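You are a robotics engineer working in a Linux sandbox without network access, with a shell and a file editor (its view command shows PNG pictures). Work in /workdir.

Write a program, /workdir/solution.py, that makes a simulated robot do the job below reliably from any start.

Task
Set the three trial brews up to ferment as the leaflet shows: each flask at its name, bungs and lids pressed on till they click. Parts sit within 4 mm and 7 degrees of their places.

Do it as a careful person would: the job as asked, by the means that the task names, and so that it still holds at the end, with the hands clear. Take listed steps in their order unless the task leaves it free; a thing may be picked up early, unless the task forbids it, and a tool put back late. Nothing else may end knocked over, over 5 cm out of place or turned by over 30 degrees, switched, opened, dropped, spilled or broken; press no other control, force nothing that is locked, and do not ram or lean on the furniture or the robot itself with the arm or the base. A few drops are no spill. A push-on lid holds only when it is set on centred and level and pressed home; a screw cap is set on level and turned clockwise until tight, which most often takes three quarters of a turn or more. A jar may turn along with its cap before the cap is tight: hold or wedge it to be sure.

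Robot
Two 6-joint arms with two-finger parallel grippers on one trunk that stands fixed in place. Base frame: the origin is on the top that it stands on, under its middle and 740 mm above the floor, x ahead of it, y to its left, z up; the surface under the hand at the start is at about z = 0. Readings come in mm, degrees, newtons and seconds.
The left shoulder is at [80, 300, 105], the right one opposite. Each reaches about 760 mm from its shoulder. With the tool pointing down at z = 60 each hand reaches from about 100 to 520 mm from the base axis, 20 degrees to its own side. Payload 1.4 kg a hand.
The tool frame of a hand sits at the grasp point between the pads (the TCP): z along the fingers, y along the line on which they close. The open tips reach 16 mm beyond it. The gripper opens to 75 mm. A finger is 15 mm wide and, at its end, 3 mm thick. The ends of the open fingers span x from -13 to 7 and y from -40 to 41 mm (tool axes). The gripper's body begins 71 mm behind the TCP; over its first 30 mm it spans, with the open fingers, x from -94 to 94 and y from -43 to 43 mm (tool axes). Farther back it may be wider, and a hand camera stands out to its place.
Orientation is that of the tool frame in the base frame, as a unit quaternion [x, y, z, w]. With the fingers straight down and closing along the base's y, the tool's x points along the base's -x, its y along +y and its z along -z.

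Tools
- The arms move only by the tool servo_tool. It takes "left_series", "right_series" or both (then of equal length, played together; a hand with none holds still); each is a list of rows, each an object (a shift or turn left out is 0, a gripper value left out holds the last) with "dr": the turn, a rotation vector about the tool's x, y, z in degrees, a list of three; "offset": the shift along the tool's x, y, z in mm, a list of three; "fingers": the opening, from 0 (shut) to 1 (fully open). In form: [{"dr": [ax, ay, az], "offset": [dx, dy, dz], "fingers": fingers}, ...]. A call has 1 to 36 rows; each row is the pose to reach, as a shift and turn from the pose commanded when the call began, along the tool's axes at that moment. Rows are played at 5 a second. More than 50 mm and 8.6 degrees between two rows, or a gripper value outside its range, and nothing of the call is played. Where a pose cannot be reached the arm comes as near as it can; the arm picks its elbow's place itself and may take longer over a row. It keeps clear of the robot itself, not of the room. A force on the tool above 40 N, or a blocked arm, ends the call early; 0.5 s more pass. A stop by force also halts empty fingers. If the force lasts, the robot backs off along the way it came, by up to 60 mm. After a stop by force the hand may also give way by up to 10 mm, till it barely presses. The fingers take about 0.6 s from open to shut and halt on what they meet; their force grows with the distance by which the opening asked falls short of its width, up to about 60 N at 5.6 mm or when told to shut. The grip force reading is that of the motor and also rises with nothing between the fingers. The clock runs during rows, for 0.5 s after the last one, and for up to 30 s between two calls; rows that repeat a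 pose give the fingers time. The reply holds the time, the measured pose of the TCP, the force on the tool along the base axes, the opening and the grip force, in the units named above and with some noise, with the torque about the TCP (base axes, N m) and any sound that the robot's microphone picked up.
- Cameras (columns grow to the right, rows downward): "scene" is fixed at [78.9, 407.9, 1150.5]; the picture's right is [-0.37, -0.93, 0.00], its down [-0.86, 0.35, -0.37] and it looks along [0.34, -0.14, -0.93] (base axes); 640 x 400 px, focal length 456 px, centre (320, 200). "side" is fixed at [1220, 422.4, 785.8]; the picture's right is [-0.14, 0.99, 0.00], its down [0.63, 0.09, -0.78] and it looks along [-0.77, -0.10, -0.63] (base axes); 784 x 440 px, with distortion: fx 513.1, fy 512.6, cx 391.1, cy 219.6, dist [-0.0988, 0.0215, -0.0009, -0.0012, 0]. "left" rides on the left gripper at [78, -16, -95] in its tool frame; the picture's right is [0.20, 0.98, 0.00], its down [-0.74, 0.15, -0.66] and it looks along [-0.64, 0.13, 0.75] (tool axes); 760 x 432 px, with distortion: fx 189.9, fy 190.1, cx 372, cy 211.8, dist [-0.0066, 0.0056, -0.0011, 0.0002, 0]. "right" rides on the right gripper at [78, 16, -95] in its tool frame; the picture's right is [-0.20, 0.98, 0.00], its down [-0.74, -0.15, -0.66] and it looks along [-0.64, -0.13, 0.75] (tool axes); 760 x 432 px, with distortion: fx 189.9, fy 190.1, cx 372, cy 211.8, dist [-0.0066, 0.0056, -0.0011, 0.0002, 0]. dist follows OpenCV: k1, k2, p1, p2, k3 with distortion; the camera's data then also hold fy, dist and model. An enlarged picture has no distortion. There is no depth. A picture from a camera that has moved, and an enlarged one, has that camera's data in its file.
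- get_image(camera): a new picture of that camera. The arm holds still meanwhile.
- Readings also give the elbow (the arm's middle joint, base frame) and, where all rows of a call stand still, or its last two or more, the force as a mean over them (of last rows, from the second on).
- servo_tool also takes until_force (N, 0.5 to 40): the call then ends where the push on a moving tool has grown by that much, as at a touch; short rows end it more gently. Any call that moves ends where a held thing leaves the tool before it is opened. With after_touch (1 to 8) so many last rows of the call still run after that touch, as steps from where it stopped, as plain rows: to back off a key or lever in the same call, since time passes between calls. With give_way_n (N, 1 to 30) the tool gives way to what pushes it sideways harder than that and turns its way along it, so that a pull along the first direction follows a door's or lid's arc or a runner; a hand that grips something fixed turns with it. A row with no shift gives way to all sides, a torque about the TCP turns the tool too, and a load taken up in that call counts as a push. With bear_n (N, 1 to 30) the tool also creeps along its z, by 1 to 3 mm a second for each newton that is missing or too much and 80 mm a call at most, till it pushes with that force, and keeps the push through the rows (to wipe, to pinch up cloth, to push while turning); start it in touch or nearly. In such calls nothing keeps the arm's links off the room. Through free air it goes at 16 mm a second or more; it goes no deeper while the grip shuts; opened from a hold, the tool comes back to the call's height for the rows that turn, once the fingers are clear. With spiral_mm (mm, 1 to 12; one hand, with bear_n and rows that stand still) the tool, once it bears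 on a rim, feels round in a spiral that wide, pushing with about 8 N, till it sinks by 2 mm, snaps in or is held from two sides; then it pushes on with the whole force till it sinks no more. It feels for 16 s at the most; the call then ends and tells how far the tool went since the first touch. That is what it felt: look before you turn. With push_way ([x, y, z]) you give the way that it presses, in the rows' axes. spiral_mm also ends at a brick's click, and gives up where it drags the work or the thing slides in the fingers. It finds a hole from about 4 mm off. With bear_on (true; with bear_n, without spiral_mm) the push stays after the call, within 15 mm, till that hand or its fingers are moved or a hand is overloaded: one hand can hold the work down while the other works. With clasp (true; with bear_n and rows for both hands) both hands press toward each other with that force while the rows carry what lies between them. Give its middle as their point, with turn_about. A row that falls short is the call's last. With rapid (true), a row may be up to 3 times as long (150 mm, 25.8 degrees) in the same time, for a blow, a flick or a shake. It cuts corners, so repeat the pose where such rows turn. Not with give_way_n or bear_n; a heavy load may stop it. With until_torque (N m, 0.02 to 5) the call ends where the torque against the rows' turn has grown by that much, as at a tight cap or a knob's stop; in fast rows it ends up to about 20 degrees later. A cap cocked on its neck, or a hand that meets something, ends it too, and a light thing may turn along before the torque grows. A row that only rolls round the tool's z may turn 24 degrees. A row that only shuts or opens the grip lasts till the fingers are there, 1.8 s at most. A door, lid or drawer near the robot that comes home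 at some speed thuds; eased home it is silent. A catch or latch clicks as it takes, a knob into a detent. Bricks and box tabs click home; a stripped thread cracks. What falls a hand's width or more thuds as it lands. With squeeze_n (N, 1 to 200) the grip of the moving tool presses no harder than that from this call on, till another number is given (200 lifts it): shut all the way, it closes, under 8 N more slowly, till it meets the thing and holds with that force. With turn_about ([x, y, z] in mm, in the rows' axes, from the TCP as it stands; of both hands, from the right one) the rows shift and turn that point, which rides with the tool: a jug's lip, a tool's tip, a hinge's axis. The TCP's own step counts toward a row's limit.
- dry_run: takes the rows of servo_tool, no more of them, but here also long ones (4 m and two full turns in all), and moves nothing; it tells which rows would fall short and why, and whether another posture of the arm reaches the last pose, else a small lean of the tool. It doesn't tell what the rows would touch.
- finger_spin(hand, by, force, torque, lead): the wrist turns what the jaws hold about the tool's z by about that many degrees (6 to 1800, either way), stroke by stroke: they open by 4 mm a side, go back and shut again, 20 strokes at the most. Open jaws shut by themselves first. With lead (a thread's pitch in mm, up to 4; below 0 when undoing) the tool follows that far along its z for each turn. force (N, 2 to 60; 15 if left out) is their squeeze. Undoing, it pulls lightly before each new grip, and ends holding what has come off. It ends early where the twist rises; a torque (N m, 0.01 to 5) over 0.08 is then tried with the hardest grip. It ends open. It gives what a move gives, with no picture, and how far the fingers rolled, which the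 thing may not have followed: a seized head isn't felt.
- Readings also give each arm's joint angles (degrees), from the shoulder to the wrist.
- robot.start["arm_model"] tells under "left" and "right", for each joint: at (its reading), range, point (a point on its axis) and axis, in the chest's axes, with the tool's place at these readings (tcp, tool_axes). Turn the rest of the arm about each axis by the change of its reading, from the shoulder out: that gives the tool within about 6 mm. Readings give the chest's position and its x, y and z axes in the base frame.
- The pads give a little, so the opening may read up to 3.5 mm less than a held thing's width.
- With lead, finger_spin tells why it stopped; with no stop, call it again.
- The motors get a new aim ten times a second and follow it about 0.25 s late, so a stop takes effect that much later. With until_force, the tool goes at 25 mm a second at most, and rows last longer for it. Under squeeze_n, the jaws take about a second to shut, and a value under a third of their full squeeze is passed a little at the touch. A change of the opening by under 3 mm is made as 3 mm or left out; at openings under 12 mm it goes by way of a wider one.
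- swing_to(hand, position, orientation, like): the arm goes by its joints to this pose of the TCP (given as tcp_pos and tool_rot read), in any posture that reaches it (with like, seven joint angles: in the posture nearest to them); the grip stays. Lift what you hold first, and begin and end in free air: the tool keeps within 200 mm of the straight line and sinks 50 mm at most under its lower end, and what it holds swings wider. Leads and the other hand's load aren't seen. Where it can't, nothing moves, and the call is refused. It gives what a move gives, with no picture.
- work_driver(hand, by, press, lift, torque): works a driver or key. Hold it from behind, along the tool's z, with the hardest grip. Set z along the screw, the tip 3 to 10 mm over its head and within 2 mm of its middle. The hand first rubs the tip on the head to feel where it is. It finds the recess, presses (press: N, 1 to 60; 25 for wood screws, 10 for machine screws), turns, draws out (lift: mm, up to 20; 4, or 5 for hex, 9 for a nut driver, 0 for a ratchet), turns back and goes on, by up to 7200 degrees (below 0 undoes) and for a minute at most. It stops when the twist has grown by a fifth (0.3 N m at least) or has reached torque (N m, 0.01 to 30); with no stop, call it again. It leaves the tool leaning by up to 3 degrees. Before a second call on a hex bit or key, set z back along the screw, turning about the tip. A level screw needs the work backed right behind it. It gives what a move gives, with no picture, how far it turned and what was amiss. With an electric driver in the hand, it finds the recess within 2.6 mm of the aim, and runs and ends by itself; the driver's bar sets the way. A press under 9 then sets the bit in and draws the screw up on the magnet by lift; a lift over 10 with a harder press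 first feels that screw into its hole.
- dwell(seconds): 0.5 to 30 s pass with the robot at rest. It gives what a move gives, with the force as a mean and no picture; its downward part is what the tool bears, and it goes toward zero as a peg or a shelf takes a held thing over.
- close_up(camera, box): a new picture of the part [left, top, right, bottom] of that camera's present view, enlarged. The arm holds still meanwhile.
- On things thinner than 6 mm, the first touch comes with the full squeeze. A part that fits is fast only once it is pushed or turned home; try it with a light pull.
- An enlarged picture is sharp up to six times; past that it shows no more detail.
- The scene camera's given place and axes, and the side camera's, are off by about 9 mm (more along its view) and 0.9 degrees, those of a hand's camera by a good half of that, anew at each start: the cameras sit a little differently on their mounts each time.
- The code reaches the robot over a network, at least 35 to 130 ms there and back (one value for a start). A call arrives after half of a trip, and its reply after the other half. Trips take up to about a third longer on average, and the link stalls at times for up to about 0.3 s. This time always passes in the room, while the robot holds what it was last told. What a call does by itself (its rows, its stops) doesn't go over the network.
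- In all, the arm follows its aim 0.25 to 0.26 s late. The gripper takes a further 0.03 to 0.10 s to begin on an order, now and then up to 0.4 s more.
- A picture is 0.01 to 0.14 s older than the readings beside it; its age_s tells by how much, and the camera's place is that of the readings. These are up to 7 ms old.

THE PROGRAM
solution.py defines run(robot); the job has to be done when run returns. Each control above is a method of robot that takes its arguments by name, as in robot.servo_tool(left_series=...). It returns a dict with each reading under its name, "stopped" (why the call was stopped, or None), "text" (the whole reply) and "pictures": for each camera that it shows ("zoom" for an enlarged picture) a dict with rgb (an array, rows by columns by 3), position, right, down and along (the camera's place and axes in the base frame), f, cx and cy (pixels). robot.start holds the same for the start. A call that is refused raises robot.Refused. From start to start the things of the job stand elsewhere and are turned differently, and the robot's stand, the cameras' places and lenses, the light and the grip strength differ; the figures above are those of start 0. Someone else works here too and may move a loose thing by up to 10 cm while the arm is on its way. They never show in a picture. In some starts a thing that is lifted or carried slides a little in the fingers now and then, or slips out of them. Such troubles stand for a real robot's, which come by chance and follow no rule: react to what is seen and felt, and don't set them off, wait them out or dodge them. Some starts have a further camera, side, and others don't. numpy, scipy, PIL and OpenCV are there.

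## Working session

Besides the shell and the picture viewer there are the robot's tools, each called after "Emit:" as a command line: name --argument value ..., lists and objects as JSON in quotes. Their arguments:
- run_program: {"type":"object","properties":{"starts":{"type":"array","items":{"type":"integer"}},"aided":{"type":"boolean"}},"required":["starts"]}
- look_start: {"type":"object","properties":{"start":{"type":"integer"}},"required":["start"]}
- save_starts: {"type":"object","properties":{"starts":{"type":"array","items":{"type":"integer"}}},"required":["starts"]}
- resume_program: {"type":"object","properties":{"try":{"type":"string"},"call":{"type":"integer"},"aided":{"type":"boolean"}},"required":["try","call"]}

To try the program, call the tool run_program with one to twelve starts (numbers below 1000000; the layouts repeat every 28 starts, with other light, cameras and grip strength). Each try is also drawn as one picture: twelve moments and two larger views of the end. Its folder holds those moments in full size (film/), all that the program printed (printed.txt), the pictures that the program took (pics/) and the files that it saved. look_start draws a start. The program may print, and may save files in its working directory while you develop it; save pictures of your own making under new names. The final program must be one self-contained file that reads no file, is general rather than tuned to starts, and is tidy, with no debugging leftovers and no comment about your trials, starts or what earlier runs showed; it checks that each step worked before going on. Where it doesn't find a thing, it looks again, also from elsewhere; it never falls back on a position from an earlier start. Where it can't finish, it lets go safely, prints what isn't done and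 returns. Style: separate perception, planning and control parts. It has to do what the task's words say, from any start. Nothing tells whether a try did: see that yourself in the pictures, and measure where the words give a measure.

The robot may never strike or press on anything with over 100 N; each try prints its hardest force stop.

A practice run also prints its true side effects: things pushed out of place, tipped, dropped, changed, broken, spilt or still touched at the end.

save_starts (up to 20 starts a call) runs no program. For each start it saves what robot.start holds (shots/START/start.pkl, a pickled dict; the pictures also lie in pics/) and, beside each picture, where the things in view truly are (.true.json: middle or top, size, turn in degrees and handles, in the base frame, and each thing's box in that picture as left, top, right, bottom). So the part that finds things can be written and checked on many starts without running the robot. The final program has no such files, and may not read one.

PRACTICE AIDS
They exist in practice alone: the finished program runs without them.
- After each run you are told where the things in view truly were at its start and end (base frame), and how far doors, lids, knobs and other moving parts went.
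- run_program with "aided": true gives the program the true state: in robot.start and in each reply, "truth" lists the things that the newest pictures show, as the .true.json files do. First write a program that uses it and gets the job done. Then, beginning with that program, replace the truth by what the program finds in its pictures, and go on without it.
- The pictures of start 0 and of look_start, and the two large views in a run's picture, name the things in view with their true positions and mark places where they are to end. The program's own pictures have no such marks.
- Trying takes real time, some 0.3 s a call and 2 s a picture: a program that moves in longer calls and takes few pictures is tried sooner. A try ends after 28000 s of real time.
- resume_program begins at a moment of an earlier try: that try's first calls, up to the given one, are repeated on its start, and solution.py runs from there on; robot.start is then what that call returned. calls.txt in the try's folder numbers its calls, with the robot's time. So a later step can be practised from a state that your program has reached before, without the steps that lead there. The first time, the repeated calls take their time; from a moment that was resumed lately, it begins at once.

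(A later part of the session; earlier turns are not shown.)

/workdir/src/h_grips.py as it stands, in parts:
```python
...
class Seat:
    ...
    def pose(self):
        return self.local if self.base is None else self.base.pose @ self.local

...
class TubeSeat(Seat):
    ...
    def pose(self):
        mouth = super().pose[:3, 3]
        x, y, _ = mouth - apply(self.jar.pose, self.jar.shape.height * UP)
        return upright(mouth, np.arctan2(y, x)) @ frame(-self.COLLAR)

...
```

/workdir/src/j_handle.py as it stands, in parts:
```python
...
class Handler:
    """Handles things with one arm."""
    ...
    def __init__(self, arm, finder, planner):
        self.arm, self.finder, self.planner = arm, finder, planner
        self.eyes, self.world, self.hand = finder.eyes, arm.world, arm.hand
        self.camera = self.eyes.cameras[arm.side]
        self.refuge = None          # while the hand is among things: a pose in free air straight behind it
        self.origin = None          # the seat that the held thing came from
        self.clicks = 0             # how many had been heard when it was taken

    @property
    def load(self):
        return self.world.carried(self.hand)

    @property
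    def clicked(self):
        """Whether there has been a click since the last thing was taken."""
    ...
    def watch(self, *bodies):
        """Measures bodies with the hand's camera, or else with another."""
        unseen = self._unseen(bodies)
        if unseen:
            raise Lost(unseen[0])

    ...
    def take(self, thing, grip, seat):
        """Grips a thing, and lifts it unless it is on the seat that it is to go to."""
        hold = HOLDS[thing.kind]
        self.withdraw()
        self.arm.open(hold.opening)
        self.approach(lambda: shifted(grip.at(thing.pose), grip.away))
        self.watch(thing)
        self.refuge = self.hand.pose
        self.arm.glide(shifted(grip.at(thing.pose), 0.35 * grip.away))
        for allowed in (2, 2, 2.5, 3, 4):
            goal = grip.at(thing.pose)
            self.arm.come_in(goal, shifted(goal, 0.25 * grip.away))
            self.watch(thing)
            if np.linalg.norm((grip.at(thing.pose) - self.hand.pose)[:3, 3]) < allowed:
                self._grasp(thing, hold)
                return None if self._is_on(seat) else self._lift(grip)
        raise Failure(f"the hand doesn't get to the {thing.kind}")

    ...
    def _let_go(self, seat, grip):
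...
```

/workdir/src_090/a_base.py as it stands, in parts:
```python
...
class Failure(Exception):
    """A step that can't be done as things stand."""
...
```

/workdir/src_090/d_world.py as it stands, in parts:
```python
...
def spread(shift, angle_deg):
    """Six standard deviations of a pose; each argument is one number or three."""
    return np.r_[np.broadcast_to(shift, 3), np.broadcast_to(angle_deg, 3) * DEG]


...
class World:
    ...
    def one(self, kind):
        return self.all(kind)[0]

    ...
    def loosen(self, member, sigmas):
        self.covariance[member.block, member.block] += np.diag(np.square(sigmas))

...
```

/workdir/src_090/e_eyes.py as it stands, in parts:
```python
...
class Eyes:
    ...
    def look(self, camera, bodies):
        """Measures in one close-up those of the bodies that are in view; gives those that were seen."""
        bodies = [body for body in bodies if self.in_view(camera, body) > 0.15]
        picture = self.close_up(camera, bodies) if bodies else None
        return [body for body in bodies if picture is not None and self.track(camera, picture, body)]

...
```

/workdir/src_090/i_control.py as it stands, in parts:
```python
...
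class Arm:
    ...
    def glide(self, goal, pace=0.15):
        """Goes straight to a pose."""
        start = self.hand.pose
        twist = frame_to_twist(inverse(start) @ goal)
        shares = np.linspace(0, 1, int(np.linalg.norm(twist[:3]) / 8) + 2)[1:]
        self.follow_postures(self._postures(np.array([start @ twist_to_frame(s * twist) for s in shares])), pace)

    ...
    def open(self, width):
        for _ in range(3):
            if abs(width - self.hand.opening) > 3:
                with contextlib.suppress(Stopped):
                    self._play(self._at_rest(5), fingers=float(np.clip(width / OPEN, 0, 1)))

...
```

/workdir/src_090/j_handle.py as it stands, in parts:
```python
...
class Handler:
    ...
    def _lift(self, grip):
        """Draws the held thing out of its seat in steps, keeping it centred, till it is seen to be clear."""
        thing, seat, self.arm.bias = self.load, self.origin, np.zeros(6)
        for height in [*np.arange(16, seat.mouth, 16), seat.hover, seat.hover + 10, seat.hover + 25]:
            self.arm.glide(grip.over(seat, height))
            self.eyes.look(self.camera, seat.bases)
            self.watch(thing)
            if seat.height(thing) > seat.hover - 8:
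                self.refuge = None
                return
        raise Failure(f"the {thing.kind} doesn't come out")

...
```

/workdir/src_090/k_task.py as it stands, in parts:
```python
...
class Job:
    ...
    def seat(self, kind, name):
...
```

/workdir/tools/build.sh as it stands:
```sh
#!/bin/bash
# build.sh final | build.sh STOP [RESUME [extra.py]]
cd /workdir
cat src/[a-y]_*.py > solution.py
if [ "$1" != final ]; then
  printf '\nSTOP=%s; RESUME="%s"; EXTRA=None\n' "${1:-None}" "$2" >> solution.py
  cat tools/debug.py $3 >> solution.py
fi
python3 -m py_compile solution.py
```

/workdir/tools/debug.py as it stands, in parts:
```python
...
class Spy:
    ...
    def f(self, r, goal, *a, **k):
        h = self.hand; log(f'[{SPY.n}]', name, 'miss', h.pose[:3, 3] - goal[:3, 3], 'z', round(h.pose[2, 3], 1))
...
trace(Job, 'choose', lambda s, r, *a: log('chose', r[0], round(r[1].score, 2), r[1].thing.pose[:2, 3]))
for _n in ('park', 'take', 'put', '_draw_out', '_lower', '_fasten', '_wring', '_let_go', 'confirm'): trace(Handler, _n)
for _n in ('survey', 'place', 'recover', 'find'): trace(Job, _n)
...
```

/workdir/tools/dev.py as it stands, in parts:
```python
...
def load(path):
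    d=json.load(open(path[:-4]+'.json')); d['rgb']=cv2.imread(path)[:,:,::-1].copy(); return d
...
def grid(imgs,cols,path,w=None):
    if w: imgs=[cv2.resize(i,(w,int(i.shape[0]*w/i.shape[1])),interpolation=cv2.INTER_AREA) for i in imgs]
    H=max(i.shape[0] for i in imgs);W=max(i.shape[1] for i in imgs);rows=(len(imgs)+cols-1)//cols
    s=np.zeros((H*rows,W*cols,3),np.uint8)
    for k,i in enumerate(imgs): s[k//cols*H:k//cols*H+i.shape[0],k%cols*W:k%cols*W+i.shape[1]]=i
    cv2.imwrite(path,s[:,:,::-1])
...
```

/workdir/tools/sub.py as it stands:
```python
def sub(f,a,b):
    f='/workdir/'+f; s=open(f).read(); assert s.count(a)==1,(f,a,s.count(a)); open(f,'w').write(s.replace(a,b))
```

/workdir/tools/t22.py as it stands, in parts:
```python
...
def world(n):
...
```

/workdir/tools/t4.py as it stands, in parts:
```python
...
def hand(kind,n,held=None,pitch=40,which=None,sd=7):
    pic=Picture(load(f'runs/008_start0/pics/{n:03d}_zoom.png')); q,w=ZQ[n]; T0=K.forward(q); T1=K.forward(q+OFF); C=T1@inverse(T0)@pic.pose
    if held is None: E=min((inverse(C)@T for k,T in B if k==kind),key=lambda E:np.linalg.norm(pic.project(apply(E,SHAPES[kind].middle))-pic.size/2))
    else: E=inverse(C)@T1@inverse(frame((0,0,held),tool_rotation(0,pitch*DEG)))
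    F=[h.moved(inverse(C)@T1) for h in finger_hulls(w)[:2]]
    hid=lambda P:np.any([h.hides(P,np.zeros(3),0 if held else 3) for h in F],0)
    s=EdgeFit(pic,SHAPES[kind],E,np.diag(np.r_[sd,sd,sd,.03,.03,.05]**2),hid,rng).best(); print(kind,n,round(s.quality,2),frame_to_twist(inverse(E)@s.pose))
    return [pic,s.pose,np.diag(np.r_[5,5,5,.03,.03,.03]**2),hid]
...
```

```bash
cd /workdir; cut -c1-140 runs/091_start255/log.txt | head -130
```

```text
[755 t0] place tube:gi
 chose ('tube', 'ginger') 0.85 [310.2 -55.8]
 [755 t0] park R 1.22
 [755 t0] take L tube h-34/p25 on bung
  [757] round scene st tu wa 
  [759] round left ho tu 
  [761] round left ho tu 
  [762] left tube 71/76 at [70.7  0.   5.1] tilt 0.9
  [763] glide miss [5.5 6.4 3.4] z 180.7
  [764] come_in miss [-1.5  0.3  0. ] z 168.0
  [765] left tube 79/80 at [70.7  0.   5.1] tilt 0.9
  [766] shut 7.8 37.7
  [767] left tube 81/82 at [ 82.6 123.5  79.9] tilt 1.4 w 7.8
  [767 t931] _draw_out L on holder h-34/p25
   [768] glide miss [ 1.5  0.7 -6.8] z 178.5
   [769] left holder 59/59 at [349.7   5.4   0.1] tilt 0.1
   [770] left tube 85/85 at [ 82.5 123.5  80.2] tilt 0.5 w 7.8
   [771] glide miss [  3.8   3.8 -12.2] z 189.2
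   [772] left holder 39/56 at [352.9  12.3   0.1] tilt 0.1
   [773] left tube 84/85 at [ 82.5 123.5  80.4] tilt 1.1 w 7.8
  [774] glide miss [ 0.5 -0.7  0.6] z 170.1
  [775] left holder 58/58, tube 83/83 at [ 82.6 123.5  80.3] tilt 0.5 w 7.8
  [776] scene tube 57/59 at [ 82.8 123.4  79.9] tilt 0.4 w 7.8
  [777] side holder 53/55, tube 45/45 at [ 82.9 123.4  79.6] tilt 0.5 w 7.8
  [777 t938] _draw_out L on holder h-34/p25
   [778] glide miss [-0.4 -1.3 -3.1] z 181.7
   [779] left holder 56/56 at [353.   13.9   0.2] tilt 0.1
   [780] left tube 83/85 at [ 82.9 123.3  79.8] tilt 1.3 w 7.8
   [781] glide miss [ -0.2  -0.6 -10.9] z 190.0
   [782] left holder 57/57 at [352.3  16.3   0.2] tilt 0.1
   [783] left tube 83/84 at [ 82.8 123.3  80. ] tilt 1.5 w 7.8
  [784] glide miss [ 0.3 -0.3 -0.2] z 169.1
  [785] left holder 57/57, tube 82/81 at [ 82.9 123.3  80. ] tilt 0.1 w 7.8
  [786] scene tube 61/62 at [ 83.  123.3  79.8] tilt 0.1 w 7.8
  [787] side holder 51/53, tube 42/58 at [ 82.7 125.3  82.2] tilt 22.0 w 7.8
  [787 t945] _draw_out L on holder h-34/p25
   [788] glide miss [11.9 -9.1 -5.8] z 183.7
   [789] left holder NO 6/12 at [351.8  17.4   0.2] tilt 0.1
   slid True 41 32 26 47 33 30 49 29 23 56 31 25
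   [791] left tube 10/23 at [ 73.3 127.9  98.1] tilt 17.5 w 8.1
   [792] glide miss [ -5.4  -0.6 -24.8] z 188.1
   [793] left holder NO 1/3 at [351.8  17.4   0.2] tilt 0.1
   slid True 35 62 43 42 65 32 30 49 35 19 42 15
   [795] left tube 39/60 at [ 75.7 128.7  89.7] tilt 6.4 w 7.8
  [796] glide miss [-2.6  1.   2.7] z 177.4
  [797] left holder NO 6/14, tube 62/68 at [ 75.4 129.   89.7] tilt 0.5 w 7.8
  [798] scene tube 46/55 at [ 82.6 131.7  85.4] tilt 2.1 w 7.8
  [799] side holder NO 4/59, tube 40/43 at [ 81.  129.1  81.3] tilt 2.2 w 7.8
  [799 t960] _draw_out L on holder h-34/p25
   [800] glide miss [-0.   0.1 -3.9] z 183.5
   [801] left holder 56/57 at [350.2  21.4   0.3] tilt 0.3
   [802] left tube 83/82 at [ 82.9 125.2  77.3] tilt 3.9 w 7.8
   [803] glide miss [  2.8  -1.6 -13.7] z 186.1
   [804] left holder 55/56 at [352.3  24.1   0.3] tilt 0.5
   [805] left tube 84/84 at [ 83.  125.1  77.2] tilt 2.8 w 7.8
  [806] glide miss [-0.3 -0.6  1. ] z 170.0
  [807] left holder 56/56, tube 80/79 at [ 83.  125.2  77. ] tilt 0.7 w 7.8
  [808] scene tube 56/59 at [ 83.2 125.1  76.7] tilt 0.8 w 7.8
  [809] side holder 52/53, tube 42/41 at [ 83.3 125.   76.7] tilt 0.7 w 7.8
  [809 t968] _draw_out L on holder h-34/p25
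   [810] glide miss [ 0.7  0.1 -5.8] z 178.5
   [811] left holder 54/55 at [351.5  28.4   0.3] tilt 0.5
   [812] left tube 82/82 at [ 83.2 125.   76.8] tilt 2.9 w 7.8
   [813] glide miss [  1.7   1.8 -12.6] z 188.0
   [814] left holder 40/55 at [353.9  35.1   0.3] tilt 0.4
   [815] left tube 82/82 at [ 83.1 125.   76.8] tilt 2.5 w 7.8
  [816] glide miss [ 0.8  0.4 -0. ] z 169.2
  [817] left holder 57/56, tube 83/83 at [ 83.1 125.1  76.8] tilt 0.3 w 7.8
  [818] scene tube 58/62 at [ 83.1 125.1  76.7] tilt 0.2 w 7.8
  [819] side holder 47/49, tube 47/41 at [ 83.2 125.1  76.5] tilt 0.2 w 7.8
  [819 t975] _let_go L on holder h-34/p25
   [820] bear 0.0 [344.8 -41.9 169.2] F [-0.5, 1.0, -0.4]
  FAIL take the tube wedges
[821 t979] recover the tube wedges
 [822] glide miss [ 0.1 -0.5 -0.9] z 195.2
[822 t982] place tube:gi
 chose ('tube', 'ginger') 0.85 [311.6 -18.5]
 [822 t982] park R 1.22
 [823 t985] take L tube h-40/p25 on bung
  [824] round scene st tu 
  [825] round left ho tu 
  [827] round left ho tu 
  [828] left tube 70/70 at [70.4  1.5  3.5] tilt 1.1
  [829] glide miss [-2.  -0.5 -0.9] z 175.0
  [830] come_in miss [-2.1  0.1 -0. ] z 166.5
  [831] left tube 75/74 at [70.6  1.5  3.5] tilt 1.2
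  [832] come_in miss [-0.2  0.4  0.2] z 166.6
  [833] left tube 74/74 at [70.6  1.5  3.5] tilt 1.2
  [834] shut 8.1 34.7
  [835] left tube 75/75 at [ 83.1 123.7  79. ] tilt 1.6 w 8.1
  [835 t997] _draw_out L on holder h-40/p25
   [836] glide miss [ 0.7 -0.9 -3.3] z 180.0
   [837] left holder 55/55 at [355.2  36.4   0.2] tilt 0.2
   [838] left tube 80/80 at [ 83.3 123.6  79. ] tilt 0.2 w 8.1
   [839] glide miss [ 0.3 -1.2 -3.5] z 195.9
   [840] left holder 54/54 at [355.2  36.4   0.2] tilt 0.2
   [841] left tube 82/82 at [ 83.5 123.5  79. ] tilt 0.2 w 8.1
   [842] glide miss [ 0.2 -1.2 -2.8] z 212.6
   [843] left holder 54/54 at [355.2  36.4   0.2] tilt 0.2
   [844] left tube 83/83 at [ 83.6 123.5  79. ] tilt 0.1 w 8.1
   [845] glide miss [-0.4 -1.  -2.1] z 229.4
   [846] left holder 52/51 at [355.2  36.4   0.2] tilt 0.2
   [847] left tube 83/83 at [ 83.7 123.4  79. ] tilt 0.1 w 8.1
   [848] glide miss [-0.6 -0.6 -5.7] z 244.7
   [849] left holder 53/53 at [355.2  36.4   0.2] tilt 0.2
   [850] left tube 84/84 at [ 83.8 123.4  78.9] tilt 0.6 w 8.1
 [850 t1008] put L on bung
  leaving 0.77 h47/p26
  [851] round scene st wa 
  [853] round left st wa cu bu bu 
  [854] left tube 78/78 off [ -1.4 -70.5  90.6] [ -4.4 -43.7  88.7] tilt [-1.2 -0.5] w 7.8
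  [856] round left st pl wa bu bu 
  [857] scene bung 66/66, water 72/73, tube 67/69 off [-3.8  1.9 82.5] [-3.2  2.9 81.9] tilt [-0.3 -0.2] w 7.8
  [858] side water 80/80, tube 54/55 off [-3.8 -8.5 80.4] [-2.1 -3.7 78.9] tilt [-0.9  1.2] w 7.8
  slid False 52 81 33 53 60 33 55 53 35 45 23 32
  [860] left bung 85/85, water 79/80, tube 52/80 off [-0.3  0.5 83.3] [-1.1  1.1 84.1] tilt [ 0.5 -0.4] w 7.8
  [861] come_in miss [-1.4  1.  -1. ] z 300.4
  [862] left bung 87/86, water 81/82, tube 79/79 off [-0.1  1.9 76.8] [-0.5  1.9 77.2] tilt [ 0.3 -0.1] w 7.8
  [863] come_in miss [-0.5 -0.5 -0.7] z 294.0
  [864] left bung 85/85, water 83/84, tube 77/77 off [-0.3 -0.1 70.7] [-0.3  0.8 70.6] tilt [-0.  -0.2] w 7.8
  [864 t1023] _lower L on bung h47/p26
   [865] glide miss [-0.7  0.1 -0.3] z 282.2
   [866] left bung 85/85, water 86/87, tube 77/77 off [-0.2  0.6 58.7] [-0.3  0.6 58.8] tilt [ 0.1 -0. ] w 7.8
   [867] glide miss [-0.4 -1.2  1.4] z 272.3
   [868] left bung 84/85, water 86/86, tube 76/76 off [-0.   0.1 48.9] [-0.1  0.2 49. ] tilt [ 0.  -0.1] w 7.8
   [869] glide miss [ 0.2  0.8 -0.1] z 259.2
   [870] left bung 86/86, water 87/87, tube 76/75 off [ 0.8  0.2 35.4] [ 0.2  0.3 36. ] tilt [ 0.4 -0.1] w 7.8
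   [871] come_in miss [0.1 1.9 0. ] z 250.3
   [872] left bung 85/86, water 88/88, tube 77/77 off [ 3.   1.3 27. ] [ 3.1  0.4 26.9] tilt [-0.1  0.1] w 7.8
   [873] come_in miss [ 0.1 -1.4  0.2] z 249.6
```

```bash
cd /workdir && ls runs/091_start255/pics | head -5; sed -n 1,3p runs/091_start255/calls.txt; tail -2 runs/091_start255/calls.txt; cat > /tmp/v.py <<'E'
exec(open('tools/dev.py').read())
run='runs/091_start255'
calls=[int(l.split()[0]) for l in open(run+'/calls.txt') if l.split()[-1] in ('get_image','close_up')]
fs=sorted((f for f in glob.glob(run+'/pics/*.json') if 'true' not in f and int(f.split('/')[-1].split('_')[0])>0),key=lambda f:int(f.split('/')[-1].split('_')[0]))
print(len(calls),len(fs),calls[:3],calls[-3:],fs[:3])
calls=[c for c in calls if c>755] if calls[0]<700 else [c+755 for c in calls]
F=dict(zip(calls[::-1],fs[::-1]))
ims=[load(F[n][:-5]+'.png')['rgb'] for n in (767,769,772,777,835,840)]
grid(ims,2,'/tmp/a.png',780)
E
python3 /tmp/v.py
```

```text
810_zoom.json
810_zoom.png
813_scene.json
813_scene.png
815_left.json
1 0.1 s get_image
2 0.1 s get_image
3 0.2 s get_image
886 1050.3 s close_up
887 1054.0 s servo_tool
472 81 [1, 2, 3] [880, 882, 886] ['runs/091_start255/pics/810_zoom.json', 'runs/091_start255/pics/813_scene.json', 'runs/091_start255/pics/815_left.json']
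```

View /tmp/a.png

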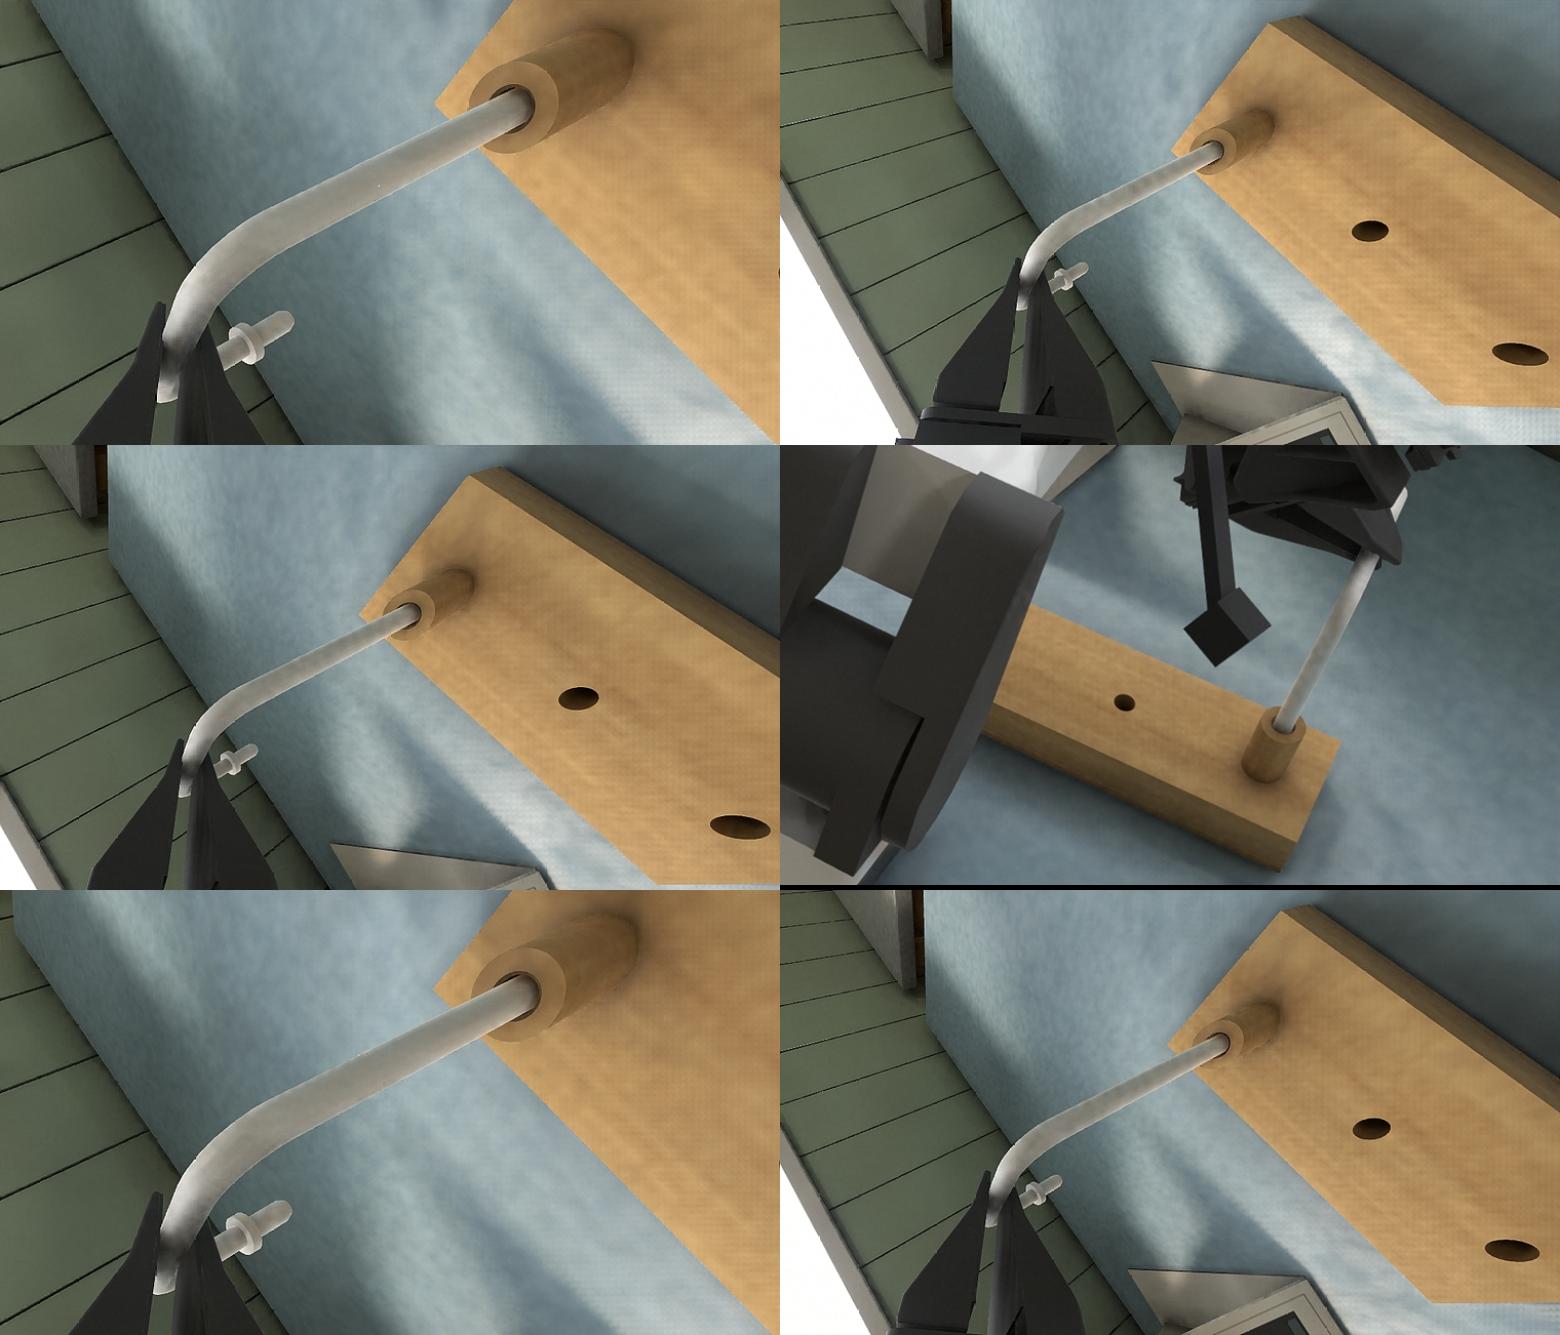

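```bash
cd /workdir && cp src_090/h_grips.py src_090/j_handle.py src/ && sed -i "s/'put', '_draw_out', '_lower',/'put', '_lower',/" tools/debug.py && python3 - <<'E'
exec(open('tools/sub.py').read())
sub('src/j_handle.py','''        thing, seat, self.arm.bias = self.load, self.origin, np.zeros(6)
        for height in [*np.arange(16, seat.mouth, 16), seat.hover, seat.hover + 10, seat.hover + 25]:
''','''        thing, seat, start, self.arm.bias = self.load, self.origin, self.hand.pose, np.zeros(6)
        for height in [*np.arange(16, seat.mouth, 16), seat.hover, seat.hover + 10, seat.hover + 25]:
''')
sub('src/j_handle.py','''                self.refuge = None
                return
        raise Failure(f"the {thing.kind} doesn't come out")
''','''                self.refuge = None
                return
            if thing.kind == "tube" and seat.height(thing) < min(height - 10, seat.mouth):
                # The arm sags, as the holder comes up with the tube. Both are set back, for a new grip.
                self.arm.glide(start)
                self.eyes.look(self.camera, [*seat.bases, thing])
                self._let_go(seat, grip)
                break
        raise Failure(f"the {thing.kind} doesn't come out")
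''')
E
cat > /tmp/x1.py <<'E'

_put0 = Handler.put
def _stop(self, seat):
    print('lifted', SPY.n, self.world.one('holder').pose[:2, 3]); raise SystemExit
Handler.put = _stop
E
tools/build.sh None /workdir/runs/090_start255/ck_755.pkl /tmp/x1.py
```

```text
(no output)
```

Emit:
resume_program --try "090_start255" --call 755

```text
start 255: the program ran to its end; ended at 979 s after 58 calls; force stops 0; side effects: tb tube is still touched; picture: runs/092_start255/film.png
truly, at the start (base frame, mm): flask stand middle [403.0, 304.0, 12.0], turned -132.0 degrees; cider flask middle [598.0, 512.0, 78.0], turned -131.0 degrees; plum wine flask middle [778.0, 423.0, 78.0], turned -121.0 degrees; ginger beer flask middle [702.0, 560.0, 78.0], turned -157.0 degrees; catch jar middle [603.0, 233.0, 58.0], turned -141.0 degrees; airlock cup middle [389.0, 55.0, 52.0], turned -125.0 degrees; airlock float middle [188.0, 180.0, 15.0], turned -149.0 degrees; airlock cup middle [349.0, -3.0, 52.0], turned -125.0 degrees; airlock float middle [131.0, 245.0, 15.0], turned -123.0 degrees; blow-off tube middle [345.0, -91.0, 88.0], turned 145.0 degrees; bored bung middle [255.0, 80.0, 14.0], turned -149.0 degrees; bored bung middle [205.0, 19.0, 14.0], turned -136.0 degrees; bored bung middle [118.0, -38.0, 14.0], turned -137.0 degrees; airlock lid middle [58.0, 96.0, 6.0], turned -126.0 degrees; airlock lid middle [126.0, 59.0, 6.0], turned -144.0 degrees; airlock holder middle [346.0, -7.0, 35.0], turned -125.0 degrees
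truly, at the end (base frame, mm): flask stand middle [403.0, 304.0, 12.0], turned -132.0 degrees; cider flask middle [505.0, 409.0, 86.0], turned -128.0 degrees; plum wine flask middle [432.0, 329.0, 86.0], turned -144.0 degrees; ginger beer flask middle [361.0, 252.0, 86.0], turned 166.0 degrees; catch jar middle [301.0, 185.0, 66.0], turned -157.0 degrees; airlock cup middle [505.0, 410.0, 195.0], turned -75.0 degrees; airlock cup middle [431.0, 329.0, 195.0], turned 1.0 degrees; blow-off tube middle [343.0, -79.0, 167.0], turned 146.0 degrees; bored bung middle [361.0, 252.0, 161.0], turned -104.0 degrees; bored bung middle [432.0, 329.0, 161.0], turned -54.0 degrees; bored bung middle [505.0, 409.0, 161.0], turned -38.0 degrees; airlock lid middle [505.0, 410.0, 235.0], turned 56.0 degrees; airlock lid middle [431.0, 329.0, 235.0], turned -94.0 degrees; airlock holder middle [348.0, -1.0, 35.0], turned -125.0 degrees; leaflet middle [714.0, 91.0, 133.0], turned -142.0 degrees
lifted 813 [350.9   7.9]
placed 0 calls 813 sim 979 real 89 wait 81 ["779 take: the tube doesn't come out"]
```

```bash
cd /workdir; cut -c1-140 runs/092_start255/log.txt | grep -v round | head -130
```

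```text
[755 t0] place tube:gi
 chose ('tube', 'ginger') 0.85 [310.2 -55.8]
 [755 t0] park R 1.22
 [755 t0] take L tube h-34/p25 on bung
  [762] left tube 73/76 at [70.7  0.1  5.1] tilt 0.9
  [763] glide miss [ 4.1  4.8 -2.5] z 174.8
  [764] come_in miss [-2.   0.9 -1. ] z 167.0
  [765] left tube 80/81 at [70.7  0.   5.1] tilt 0.9
  [766] come_in miss [0.3 0.7 0.7] z 168.7
  [767] left tube 79/79 at [70.7  0.   5.1] tilt 0.9
  [768] shut 7.8 38.7
  [769] left tube 80/80 at [ 83.4 122.9  81.4] tilt 1.5 w 7.8
  [770] glide miss [ 2.2  0.4 -7.5] z 178.3
  [771] left holder 57/57 at [349.8   5.2   0.1] tilt 0.1
  [772] left tube 86/86 at [ 83.3 123.   81.5] tilt 0.3 w 7.8
  [773] glide miss [  4.5   2.5 -14.3] z 187.7
  [774] left holder 40/56 at [353.5  10.8   0.1] tilt 0.1
  [775] left tube 87/86 at [ 83.4 122.9  81.7] tilt 1.1 w 7.8
  [776] glide miss [1.  2.3 1.2] z 169.4
  [777] left holder 35/56, tube 82/82 at [ 83.4 122.9  81.6] tilt 1.2 w 7.8
  [777 t941] _let_go L on holder h-34/p25
   [778] bear 0.0 [352.  -74.2 169. ] F [-0.3, 1.1, -0.2]
  FAIL take the tube doesn't come out
[779 t944] recover the tube doesn't come out
 [780] glide miss [  5.2  -1.3 -10. ] z 185.8
[780 t947] place tube:gi
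 chose ('tube', 'ginger') 0.86 [313.5 -53.6]
 [780 t947] park R 1.22
 [781 t950] take L tube h-32/p25 on bung
  [786] left tube 73/75 at [70.8  1.2  3.8] tilt 1.0
  [787] glide miss [-1.7  0.2 -0.1] z 176.0
  [788] come_in miss [-2.   1.6 -4.6] z 162.0
  [789] left tube 78/79 at [71.   1.2  3.9] tilt 1.1
  [790] come_in miss [-0.1 -0.1  3.1] z 169.7
  [791] left tube 80/80 at [71.   1.1  3.9] tilt 1.2
  [792] come_in miss [-0.1  0.2  1.1] z 167.6
  [793] left tube 79/79 at [71.   1.1  3.9] tilt 1.3
  [794] shut 8.1 35.2
  [795] left tube 80/80 at [ 84.9 123.2  79.8] tilt 1.5 w 8.1
  [796] glide miss [ 0.2 -0.3 -1.2] z 183.2
  [797] left holder 57/57 at [351.    7.9   0. ] tilt 0.2
  [798] left tube 85/86 at [ 85.1 123.1  79.8] tilt 0.3 w 8.1
  [799] glide miss [ 0.3 -0.7 -1.2] z 199.3
  [800] left holder 55/55 at [351.    7.9   0.1] tilt 0.2
  [801] left tube 87/87 at [ 85.2 123.1  79.8] tilt 0.4 w 8.1
  [802] glide miss [-0.3 -0.6 -0.2] z 216.3
  [803] left holder 53/53 at [351.    8.    0.1] tilt 0.2
  [804] left tube 87/87 at [ 85.3 123.   79.7] tilt 0.4 w 8.1
  [805] glide miss [-0.4 -0.  -1.3] z 231.2
  [806] left holder 53/53 at [351.    8.    0.1] tilt 0.2
  [807] left tube 87/88 at [ 85.4 123.   79.7] tilt 0.3 w 8.1
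  [808] glide miss [ -0.1   1.  -13.4] z 238.0
  [809] left holder 53/53 at [350.9   8.    0.1] tilt 0.2
  [810] left tube 88/88 at [ 85.4 123.   79.7] tilt 2.2 w 8.1
  [811] glide miss [  0.6   1.4 -15.3] z 246.1
  [812] left holder 53/53 at [350.9   7.9   0.1] tilt 0.2
  [813] left tube 88/88 at [ 85.5 123.   79.7] tilt 2.7 w 8.1
```

```bash
cd /workdir && cp -r src src_092 && python3 - <<'E'
exec(open('tools/sub.py').read())
sub('src/j_handle.py','''        self.watch(thing)
        self.refuge = self.hand.pose
''','''        if thing.kind == "tube" and thing.parent:          # it leans in its hole as far as there is play
            self.world.loosen(thing, spread(1.5, 1.5))
            self.eyes.look(self.camera, [thing.parent])
        self.watch(thing)
        self.refuge = self.hand.pose
''')
E
tools/build.sh None /workdir/runs/090_start255/ck_755.pkl /tmp/x1.py
```

```text
(no output)
```

Emit:
resume_program --try "090_start255" --call 755

```text
start 255: the program ran to its end; ended at 972 s after 53 calls; force stops 0; side effects: tb tube is still touched; picture: runs/093_start255/film.png
truly, at the start (base frame, mm): flask stand middle [403.0, 304.0, 12.0], turned -132.0 degrees; cider flask middle [598.0, 512.0, 78.0], turned -131.0 degrees; plum wine flask middle [778.0, 423.0, 78.0], turned -121.0 degrees; ginger beer flask middle [702.0, 560.0, 78.0], turned -157.0 degrees; catch jar middle [603.0, 233.0, 58.0], turned -141.0 degrees; airlock cup middle [389.0, 55.0, 52.0], turned -125.0 degrees; airlock float middle [188.0, 180.0, 15.0], turned -149.0 degrees; airlock cup middle [349.0, -3.0, 52.0], turned -125.0 degrees; airlock float middle [131.0, 245.0, 15.0], turned -123.0 degrees; blow-off tube middle [345.0, -91.0, 88.0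], turned 145.0 degrees; bored bung middle [255.0, 80.0, 14.0], turned -149.0 degrees; bored bung middle [205.0, 19.0, 14.0], turned -136.0 degrees; bored bung middle [118.0, -38.0, 14.0], turned -137.0 degrees; airlock lid middle [58.0, 96.0, 6.0], turned -126.0 degrees; airlock lid middle [126.0, 59.0, 6.0], turned -144.0 degrees; airlock holder middle [346.0, -7.0, 35.0], turned -125.0 degrees
truly, at the end (base frame, mm): flask stand middle [403.0, 304.0, 12.0], turned -132.0 degrees; cider flask middle [505.0, 409.0, 86.0], turned -128.0 degrees; plum wine flask middle [432.0, 329.0, 86.0], turned -144.0 degrees; ginger beer flask middle [361.0, 252.0, 86.0], turned 166.0 degrees; catch jar middle [301.0, 185.0, 66.0], turned -157.0 degrees; airlock cup middle [505.0, 410.0, 195.0], turned -75.0 degrees; airlock cup middle [431.0, 329.0, 195.0], turned 1.0 degrees; blow-off tube middle [344.0, -85.0, 169.0], turned 146.0 degrees; bored bung middle [361.0, 252.0, 161.0], turned -104.0 degrees; bored bung middle [432.0, 329.0, 161.0], turned -54.0 degrees; bored bung middle [505.0, 409.0, 161.0], turned -38.0 degrees; airlock lid middle [505.0, 410.0, 235.0], turned 56.0 degrees; airlock lid middle [431.0, 329.0, 235.0], turned -94.0 degrees; airlock holder middle [347.0, -2.0, 35.0], turned -125.0 degrees; leaflet middle [714.0, 91.0, 133.0], turned -142.0 degrees
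lifted 808 [350.4   7.4]
placed 0 calls 808 sim 972 real 70 wait 63 ["778 take: the tube doesn't come out"]
```

```bash
cd /workdir; cut -c1-140 runs/093_start255/log.txt | grep -v round | head -60
```

```text
[755 t0] place tube:gi
 chose ('tube', 'ginger') 0.85 [310.2 -55.8]
 [755 t0] park R 1.22
 [755 t0] take L tube h-34/p25 on bung
  [762] left holder 61/62 at [349.7   2.7   0.1] tilt 0.1
  [763] left tube 77/78 at [71.8  1.3  4.3] tilt 1.0
  [764] glide miss [ 0.3  2.9 -5.3] z 171.1
  [765] come_in miss [-1.3  0.7 -0.5] z 166.5
  [766] left tube 78/78 at [71.9  1.2  4.3] tilt 1.2
  [767] shut 7.8 40.1
  [768] left tube 83/83 at [ 81.9 123.5  78.9] tilt 1.4 w 7.8
  [769] glide miss [ 2.1  1.2 -7.4] z 175.9
  [770] left holder 56/56 at [349.7   2.8   0.1] tilt 0.1
  [771] left tube 84/86 at [ 82.  123.4  79.1] tilt 0.2 w 7.8
  [772] glide miss [  2.7   4.6 -16.7] z 182.7
  [773] left holder 39/56 at [351.3   9.7   0.1] tilt 0.1
  [774] left tube 84/86 at [ 82.2 123.1  79.3] tilt 1.6 w 7.8
  [775] glide miss [0.4 2.9 1.5] z 167.7
  [776] left holder 32/56, tube 82/80 at [ 82.5 122.9  79.2] tilt 1.3 w 7.8
  [776 t939] _let_go L on holder h-34/p25
   [777] bear 0.0 [350.7 -77.3 166.9] F [2.3, -0.9, -0.5]
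  FAIL take the tube doesn't come out
[778 t942] recover the tube doesn't come out
 [779] glide miss [  1.   -4.8 -10. ] z 183.6
[779 t945] place tube:gi
 chose ('tube', 'ginger') 0.86 [313.  -54.2]
 [779 t945] park R 1.22
 [780 t948] take L tube h-31/p25 on bung
  [785] left holder 61/61 at [351.    8.1   0.1] tilt 0.1
  [786] left tube 75/75 at [71.3  2.5  3. ] tilt 1.3
  [787] glide miss [-3.1  0.3 -0.6] z 174.4
  [788] come_in miss [-2.   0.4 -1. ] z 164.5
  [789] left tube 77/77 at [71.3  2.3  3.3] tilt 1.3
  [790] come_in miss [-0.2  0.8  0.7] z 166.5
  [791] left tube 80/80 at [71.3  2.2  3.4] tilt 1.4
  [792] shut 8.1 34.5
  [793] left tube 80/81 at [ 84.1 123.7  79. ] tilt 1.5 w 8.1
  [794] glide miss [ 0.9 -0.3 -1.8] z 181.6
  [795] left holder 55/55 at [350.7   7.5   0.1] tilt 0.1
  [796] left tube 86/86 at [ 84.4 123.6  79. ] tilt 0.2 w 8.1
  [797] glide miss [-0.1 -0.6 -3. ] z 196.4
  [798] left holder 56/56 at [350.6   7.4   0.1] tilt 0.1
  [799] left tube 87/87 at [ 84.5 123.5  79. ] tilt 0.3 w 8.1
  [800] glide miss [ 0.2 -0.1 -2.2] z 213.2
  [801] left holder 55/55 at [350.6   7.4   0.1] tilt 0.1
  [802] left tube 87/87 at [ 84.6 123.5  78.9] tilt 0.1 w 8.1
  [803] glide miss [-0.8 -0.3 -1.5] z 229.9
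  [804] left holder 51/51 at [350.4   7.4   0.1] tilt 0.1
  [805] left tube 89/89 at [ 84.7 123.4  78.9] tilt 0.2 w 8.1
  [806] glide miss [-0.2  0.3 -3.1] z 247.2
  [807] left holder 52/52 at [350.4   7.4   0.1] tilt 0.1
  [808] left tube 89/89 at [ 84.8 123.4  78.9] tilt 0.1 w 8.1
```

```bash
cd /workdir && cp src_092/*.py src/ && grep -n "chose\|snap\|click\|FAIL\|_wring\|_fasten\|confirm" runs/090_start252/log.txt | cut -c1-120 | sed -n 9,40p; awk '/\[4[2-9][0-9]\]|\[5[0-2][0-9]\]|!! [45]|FAIL/' runs/090_start252/log.txt | cut -c1-130 | grep -v "round\| miss \| bear " | tail -62
```

```text
240: chose ('bung', 'ginger') 1.19 [283.7 -25.2]
300:  [325 t316] _fasten L on ginger 
309:   !! 333 ['heard: snap']
312:  [334 t329] _wring L on ginger  0
315: [336 t333] confirm L bung on ginger
320: chose ('bung', 'plum') 1.19 [ 173.3 -128.8]
366:  [380 t386] _fasten L on plum 
375:   !! 388 ['heard: snap']
378:  [389 t399] _wring L on plum  0
393: [404 t425] confirm L bung on plum
398: chose ('bung', 'cider') 0.95 [397.2 -10.3]
434:  [440 t467] _fasten L on cider 
454: [458 t493] confirm L bung on cider
457:  FAIL confirm the bung doesn't sit as it should
460: chose ('bung', 'cider') 1.14 [562.4 295.4]
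474:  [470 t507] _fasten L on cider 
495:   !! 493 ['heard: snap']
498:  [494 t547] _wring L on cider  -1
512: [508 t571] confirm L bung on cider
517: chose ('cup', 'plum') 1.14 [ 353.3 -103.3]
566: [556 t624] confirm L cup on bung
571: chose ('cup', 'cider') 1.11 [ 340.8 -171.6]
615: [599 t674] confirm L cup on bung
620: chose ('float', 'plum') 1.08 [259.   31.4]
654: [634 t719] confirm L float on cup
661: chose ('float', 'cider') 0.78 [99.5 66.4]
708: [682 t786] confirm L float on cup
715: chose ('lid', 'plum') 1.17 [146.2 -43.5]
755:  [724 t841] _fasten L on cup 
762:   !! 729 ['heard: snap']
767: [732 t852] confirm L lid on cup
772: chose None 0.87 [ 132.  -188.1]
  [421] left bung 80/80 at [16.7  0.7 31.8] tilt 0.7 w 28.2
  [425] left bung 81/81 off [-17.9 -88.9  37.9] tilt [-3.1 -0.2] w 28.2
  [428] side cider 81/81, bung 73/70 off [-0.8  1.5 35.2] tilt [ 0.5 -0.2] w 28.2
  [429] left cider 68/68, bung 69/69 off [-0.6  1.5 35.1] tilt [ 0.5 -0.1] w 28.2
  [431] left cider 63/63, bung 70/70 off [-2.7  1.2 25.3] tilt [0.9 0.1] w 35.2
  [433] left cider 64/63, bung 72/72 off [-1.1 -0.6 26.6] tilt [ 0.3 -0.2] w 35.4
   [435] left cider 61/61, bung 69/69 off [-0.9 -0.5 18.3] tilt [ 0.3 -0.1] w 35.4
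   [437] left cider 61/61, bung 62/62 off [-1.3 -0.7 11. ] tilt [ 0.3 -0.1] w 35.4
   [439] press 8.4 [558.4 294.1 182.9] F [1.4, -0.1, 7.6]
   [440] left cider 60/60, bung 74/73 off [-1.4  0.5  0.4] tilt [ 1.3 -0.2] w 35.4
   [441] press 11.2 [557.4 294.1 182.2] F [-1.2, 0.7, 9.8]
   [442] left cider 60/60, bung 70/70 off [-1.2  0.4  0.1] tilt [ 0.1 -0.1] w 35.4
   [445] left cider 64/64, bung 66/66 off [-0.5  0.2  0.5] tilt [0.6 0.2] w 35.4
   [447] press 11.2 [558.9 291.9 182.2] F [-1.9, 0.5, 9.0]
   [448] left cider 66/66, bung 67/66 off [-0.5 -0.1  0.3] tilt [0.1 0.2] w 35.4
   [451] left cider 60/60, bung 70/70 off [-0.7  0.5  0.6] tilt [ 0.4 -0. ] w 35.2
   [453] left cider 57/57, bung 81/81 off [-0.7  0.7  1.4] tilt [ 0.4 -0.1] w 35.2
   [455] press 11.2 [559.1 296.6 182.2] F [0.4, -0.1, 13.3]
   [456] left cider 53/54, bung 75/75 off [-0.5  0.7  0. ] tilt [0.3 0.2] w 35.2
  [460] left cider 59/59, bung 87/87 at [  0.3  -0.9 139.4] tilt 0.1
  FAIL confirm the bung doesn't sit as it should
  [465] left bung 89/90 at [  0.1  -0.8 139.2] tilt 0.1
  [468] left bung 88/88 at [  0.3  -0.8 139.3] tilt 0.1
  [469] shut 36.3 41.1
  [470] left bung 76/76 at [19.1  0.1 28.9] tilt 0.5 w 36.3
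   [473] press 11.2 [559.1 296.8 181.1] F [-1.0, -0.4, 7.3]
   [474] left cider 63/63, bung 70/70 off [-0.   1.4  0.3] tilt [0.1 0.1] w 36.3
   [477] left cider 66/66, bung 76/76 off [0.  0.8 1.5] tilt [0.3 0.1] w 36.3
   [480] press 11.2 [558.7 293.9 180.9] F [-1.7, -0.3, 8.6]
   [481] left cider 63/62, bung 67/66 off [-0.2  1.1  0.2] tilt [0.3 0.1] w 36.3
   [484] left cider 66/66, bung 75/75 off [ 0.6 -0.3  1.4] tilt [ 0.5 -0.3] w 36.3
   [486] press 11.2 [560.7 293.1 181.3] F [0.4, 0.9, 10.3]
   [487] left cider 66/66, bung 72/72 off [ 0.5 -0.1  0.3] tilt [ 0.3 -0.1] w 36.3
   [490] left cider 63/63, bung 70/70 off [-0.7  1.   0.6] tilt [0.4 0.2] w 36.3
   [492] left cider 63/62, bung 69/68 off [-0.4  1.3  0.4] tilt [ 0.5 -0. ] w 36.3
   !! 493 ['heard: snap']
   [494] left cider 55/54, bung 86/86 off [-1.9  2.8  1.3] tilt [ 0.4 -0.4] w 36.3
   [496] left cider 63/62, bung 75/75 off [-0.9  2.4  0.3] tilt [ 0.2 -1.1] w 36.3
   [499] press 25.2 [559.8 294.7 180.8] F [0.0, 0.2, 8.2]
   [500] left cider 62/62, bung 67/67 off [-0.7  1.7  0.2] tilt [ 0.5 -0.9] w 36.3
   [501] press 25.2 [558.8 298.9 181.8] F [-0.5, -0.2, 9.9]
   [502] left cider 57/57, bung 75/75 off [-1.1  1.8  0.1] tilt [ 0.7 -0.3] w 36.3
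   [503] press 25.2 [557.5 298.  181.1] F [-5.5, 1.0, 6.5]
   [504] left cider 57/57, bung 81/80 off [-1.8  1.3  0.4] tilt [ 0.7 -0.5] w 36.3
   [505] press 25.2 [559.  297.8 180.8] F [0.3, -1.8, 13.2]
   [506] left cider 57/57, bung 82/82 off [-0.6  0.3 -0.2] tilt [0.3 0. ] w 36.1
  [510] left cider 57/58, bung 86/86 at [  0.1  -0.3 139.2] tilt 0.4
  [517] left cup 85/85 at [-75.1   0.6  10.3] tilt 0.3
  [520] left cup 72/72 at [-75.1   0.6  10.3] tilt 0.3
  [522] left cup 69/69 at [-75.1   0.6  10.3] tilt 0.3
  [523] shut 31.9 16.7
  [524] left cup 65/65 at [34.7  0.2 51.3] tilt 0.5 w 31.9
  [526] left holder 60/61 at [ 340.5 -177.1    0.4] tilt 0.0
  [527] left cup 66/66 at [34.7  0.2 51.1] tilt 0.1 w 31.9
  [529] left holder 53/54 at [ 340.5 -177.     0.4] tilt 0.0
```

```bash
cd /workdir && sed -n 300,318p runs/090_start252/log.txt | cut -c1-130; tools/build.sh final; awk 'length>120' solution.py; python3 -m pyflakes solution.py 2>&1 | head; grep -n "start[0-9 ]*[0-9]\|debug\|TODO\|print(" solution.py; wc -l solution.py; md5sum solution.py; diff -r src src_087
```

```text
  [325 t316] _fasten L on ginger 
   [326] bear 11.2 [398.3 159.4 186.9] F [0.6, -1.9, 12.0]
   [326] press 11.2 [398.3 159.4 186.9] F [0.6, -1.9, 12.0]
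   [327] left ginger 60/59, bung 69/69 off [-0.1 -1.6  6.1] tilt [0.6 1.2] w 36.7
   [328] bear 15.7 [396.6 159.1 188.3] F [0.4, -1.8, 15.5]
   [329] press 19.6 [397.2 159.5 187. ] F [-2.2, -0.7, 13.8]
   [330] left ginger 59/60, bung 65/66 off [-0.1 -1.5  6.1] tilt [0.1 1.2] w 36.7
   [331] press 26.6 [397.6 158.2 187.1] F [-1.3, 0.5, 14.4]
   [332] left ginger 61/60, bung 68/69 off [ 0.1 -1.7  5.9] tilt [0.1 1.1] w 36.7
   !! 333 ['heard: snap']
   [333] press 28.0 [399.1 159.7 182. ] F [0.5, 0.7, 12.4]
   [334] left ginger 57/57, bung 78/80 off [0.4 0.1 0.7] tilt [0.7 0.7] w 36.7
  [334 t329] _wring L on ginger  0
  [334 t329] _let_go L on ginger h-15/p35
   [335] bear 0.0 [400.8 162.4 182.9] F [1.7, -0.4, 1.9]
 [336 t333] confirm L bung on ginger
  [337] glide miss [ 0.4 -1.5 -2.7] z 217.2
  [338] left ginger 58/58, bung 86/86 at [ -0.4   0.2 139.5] tilt 1.0
== checkpoint 338 placed 5 real 589 wait 532
python3.13: No module named pyflakes
2936:        print(f"Stopped, because {failure}. Not in place: {', '.join(job.undone())}.")
2938 solution.py
b1eafaef44e927e26032076a31679e5a  solution.py
diff -r src/e_eyes.py src_087/e_eyes.py
158,160c158
<         # Under a lid, the inner wall of a clear cup can pass for the outline of one that stands farther off.
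<         lead = 0.18 if body.kind == "cup" and body.root.kind == "stand" else 0.08
<         if known > max(enough, best - lead) and self.believe(camera, body, near):
---
>         if known > max(enough, best - 0.08) and self.believe(camera, body, near):
diff -r src/j_handle.py src_087/j_handle.py
164c164
<         thing, seat, start, self.arm.bias = self.load, self.origin, self.hand.pose, np.zeros(6)
---
>         thing, seat, self.arm.bias = self.load, self.origin, np.zeros(6)
172,177d171
<             if thing.kind == "tube" and seat.height(thing) < min(height - 10, seat.mouth):
<                 # The arm sags, as the holder comes up with the tube. Both are set back, for a new grip.
<                 self.arm.glide(start)
<                 self.eyes.look(self.camera, [*seat.bases, thing])
<                 self._let_go(seat, grip)
<                 break
```

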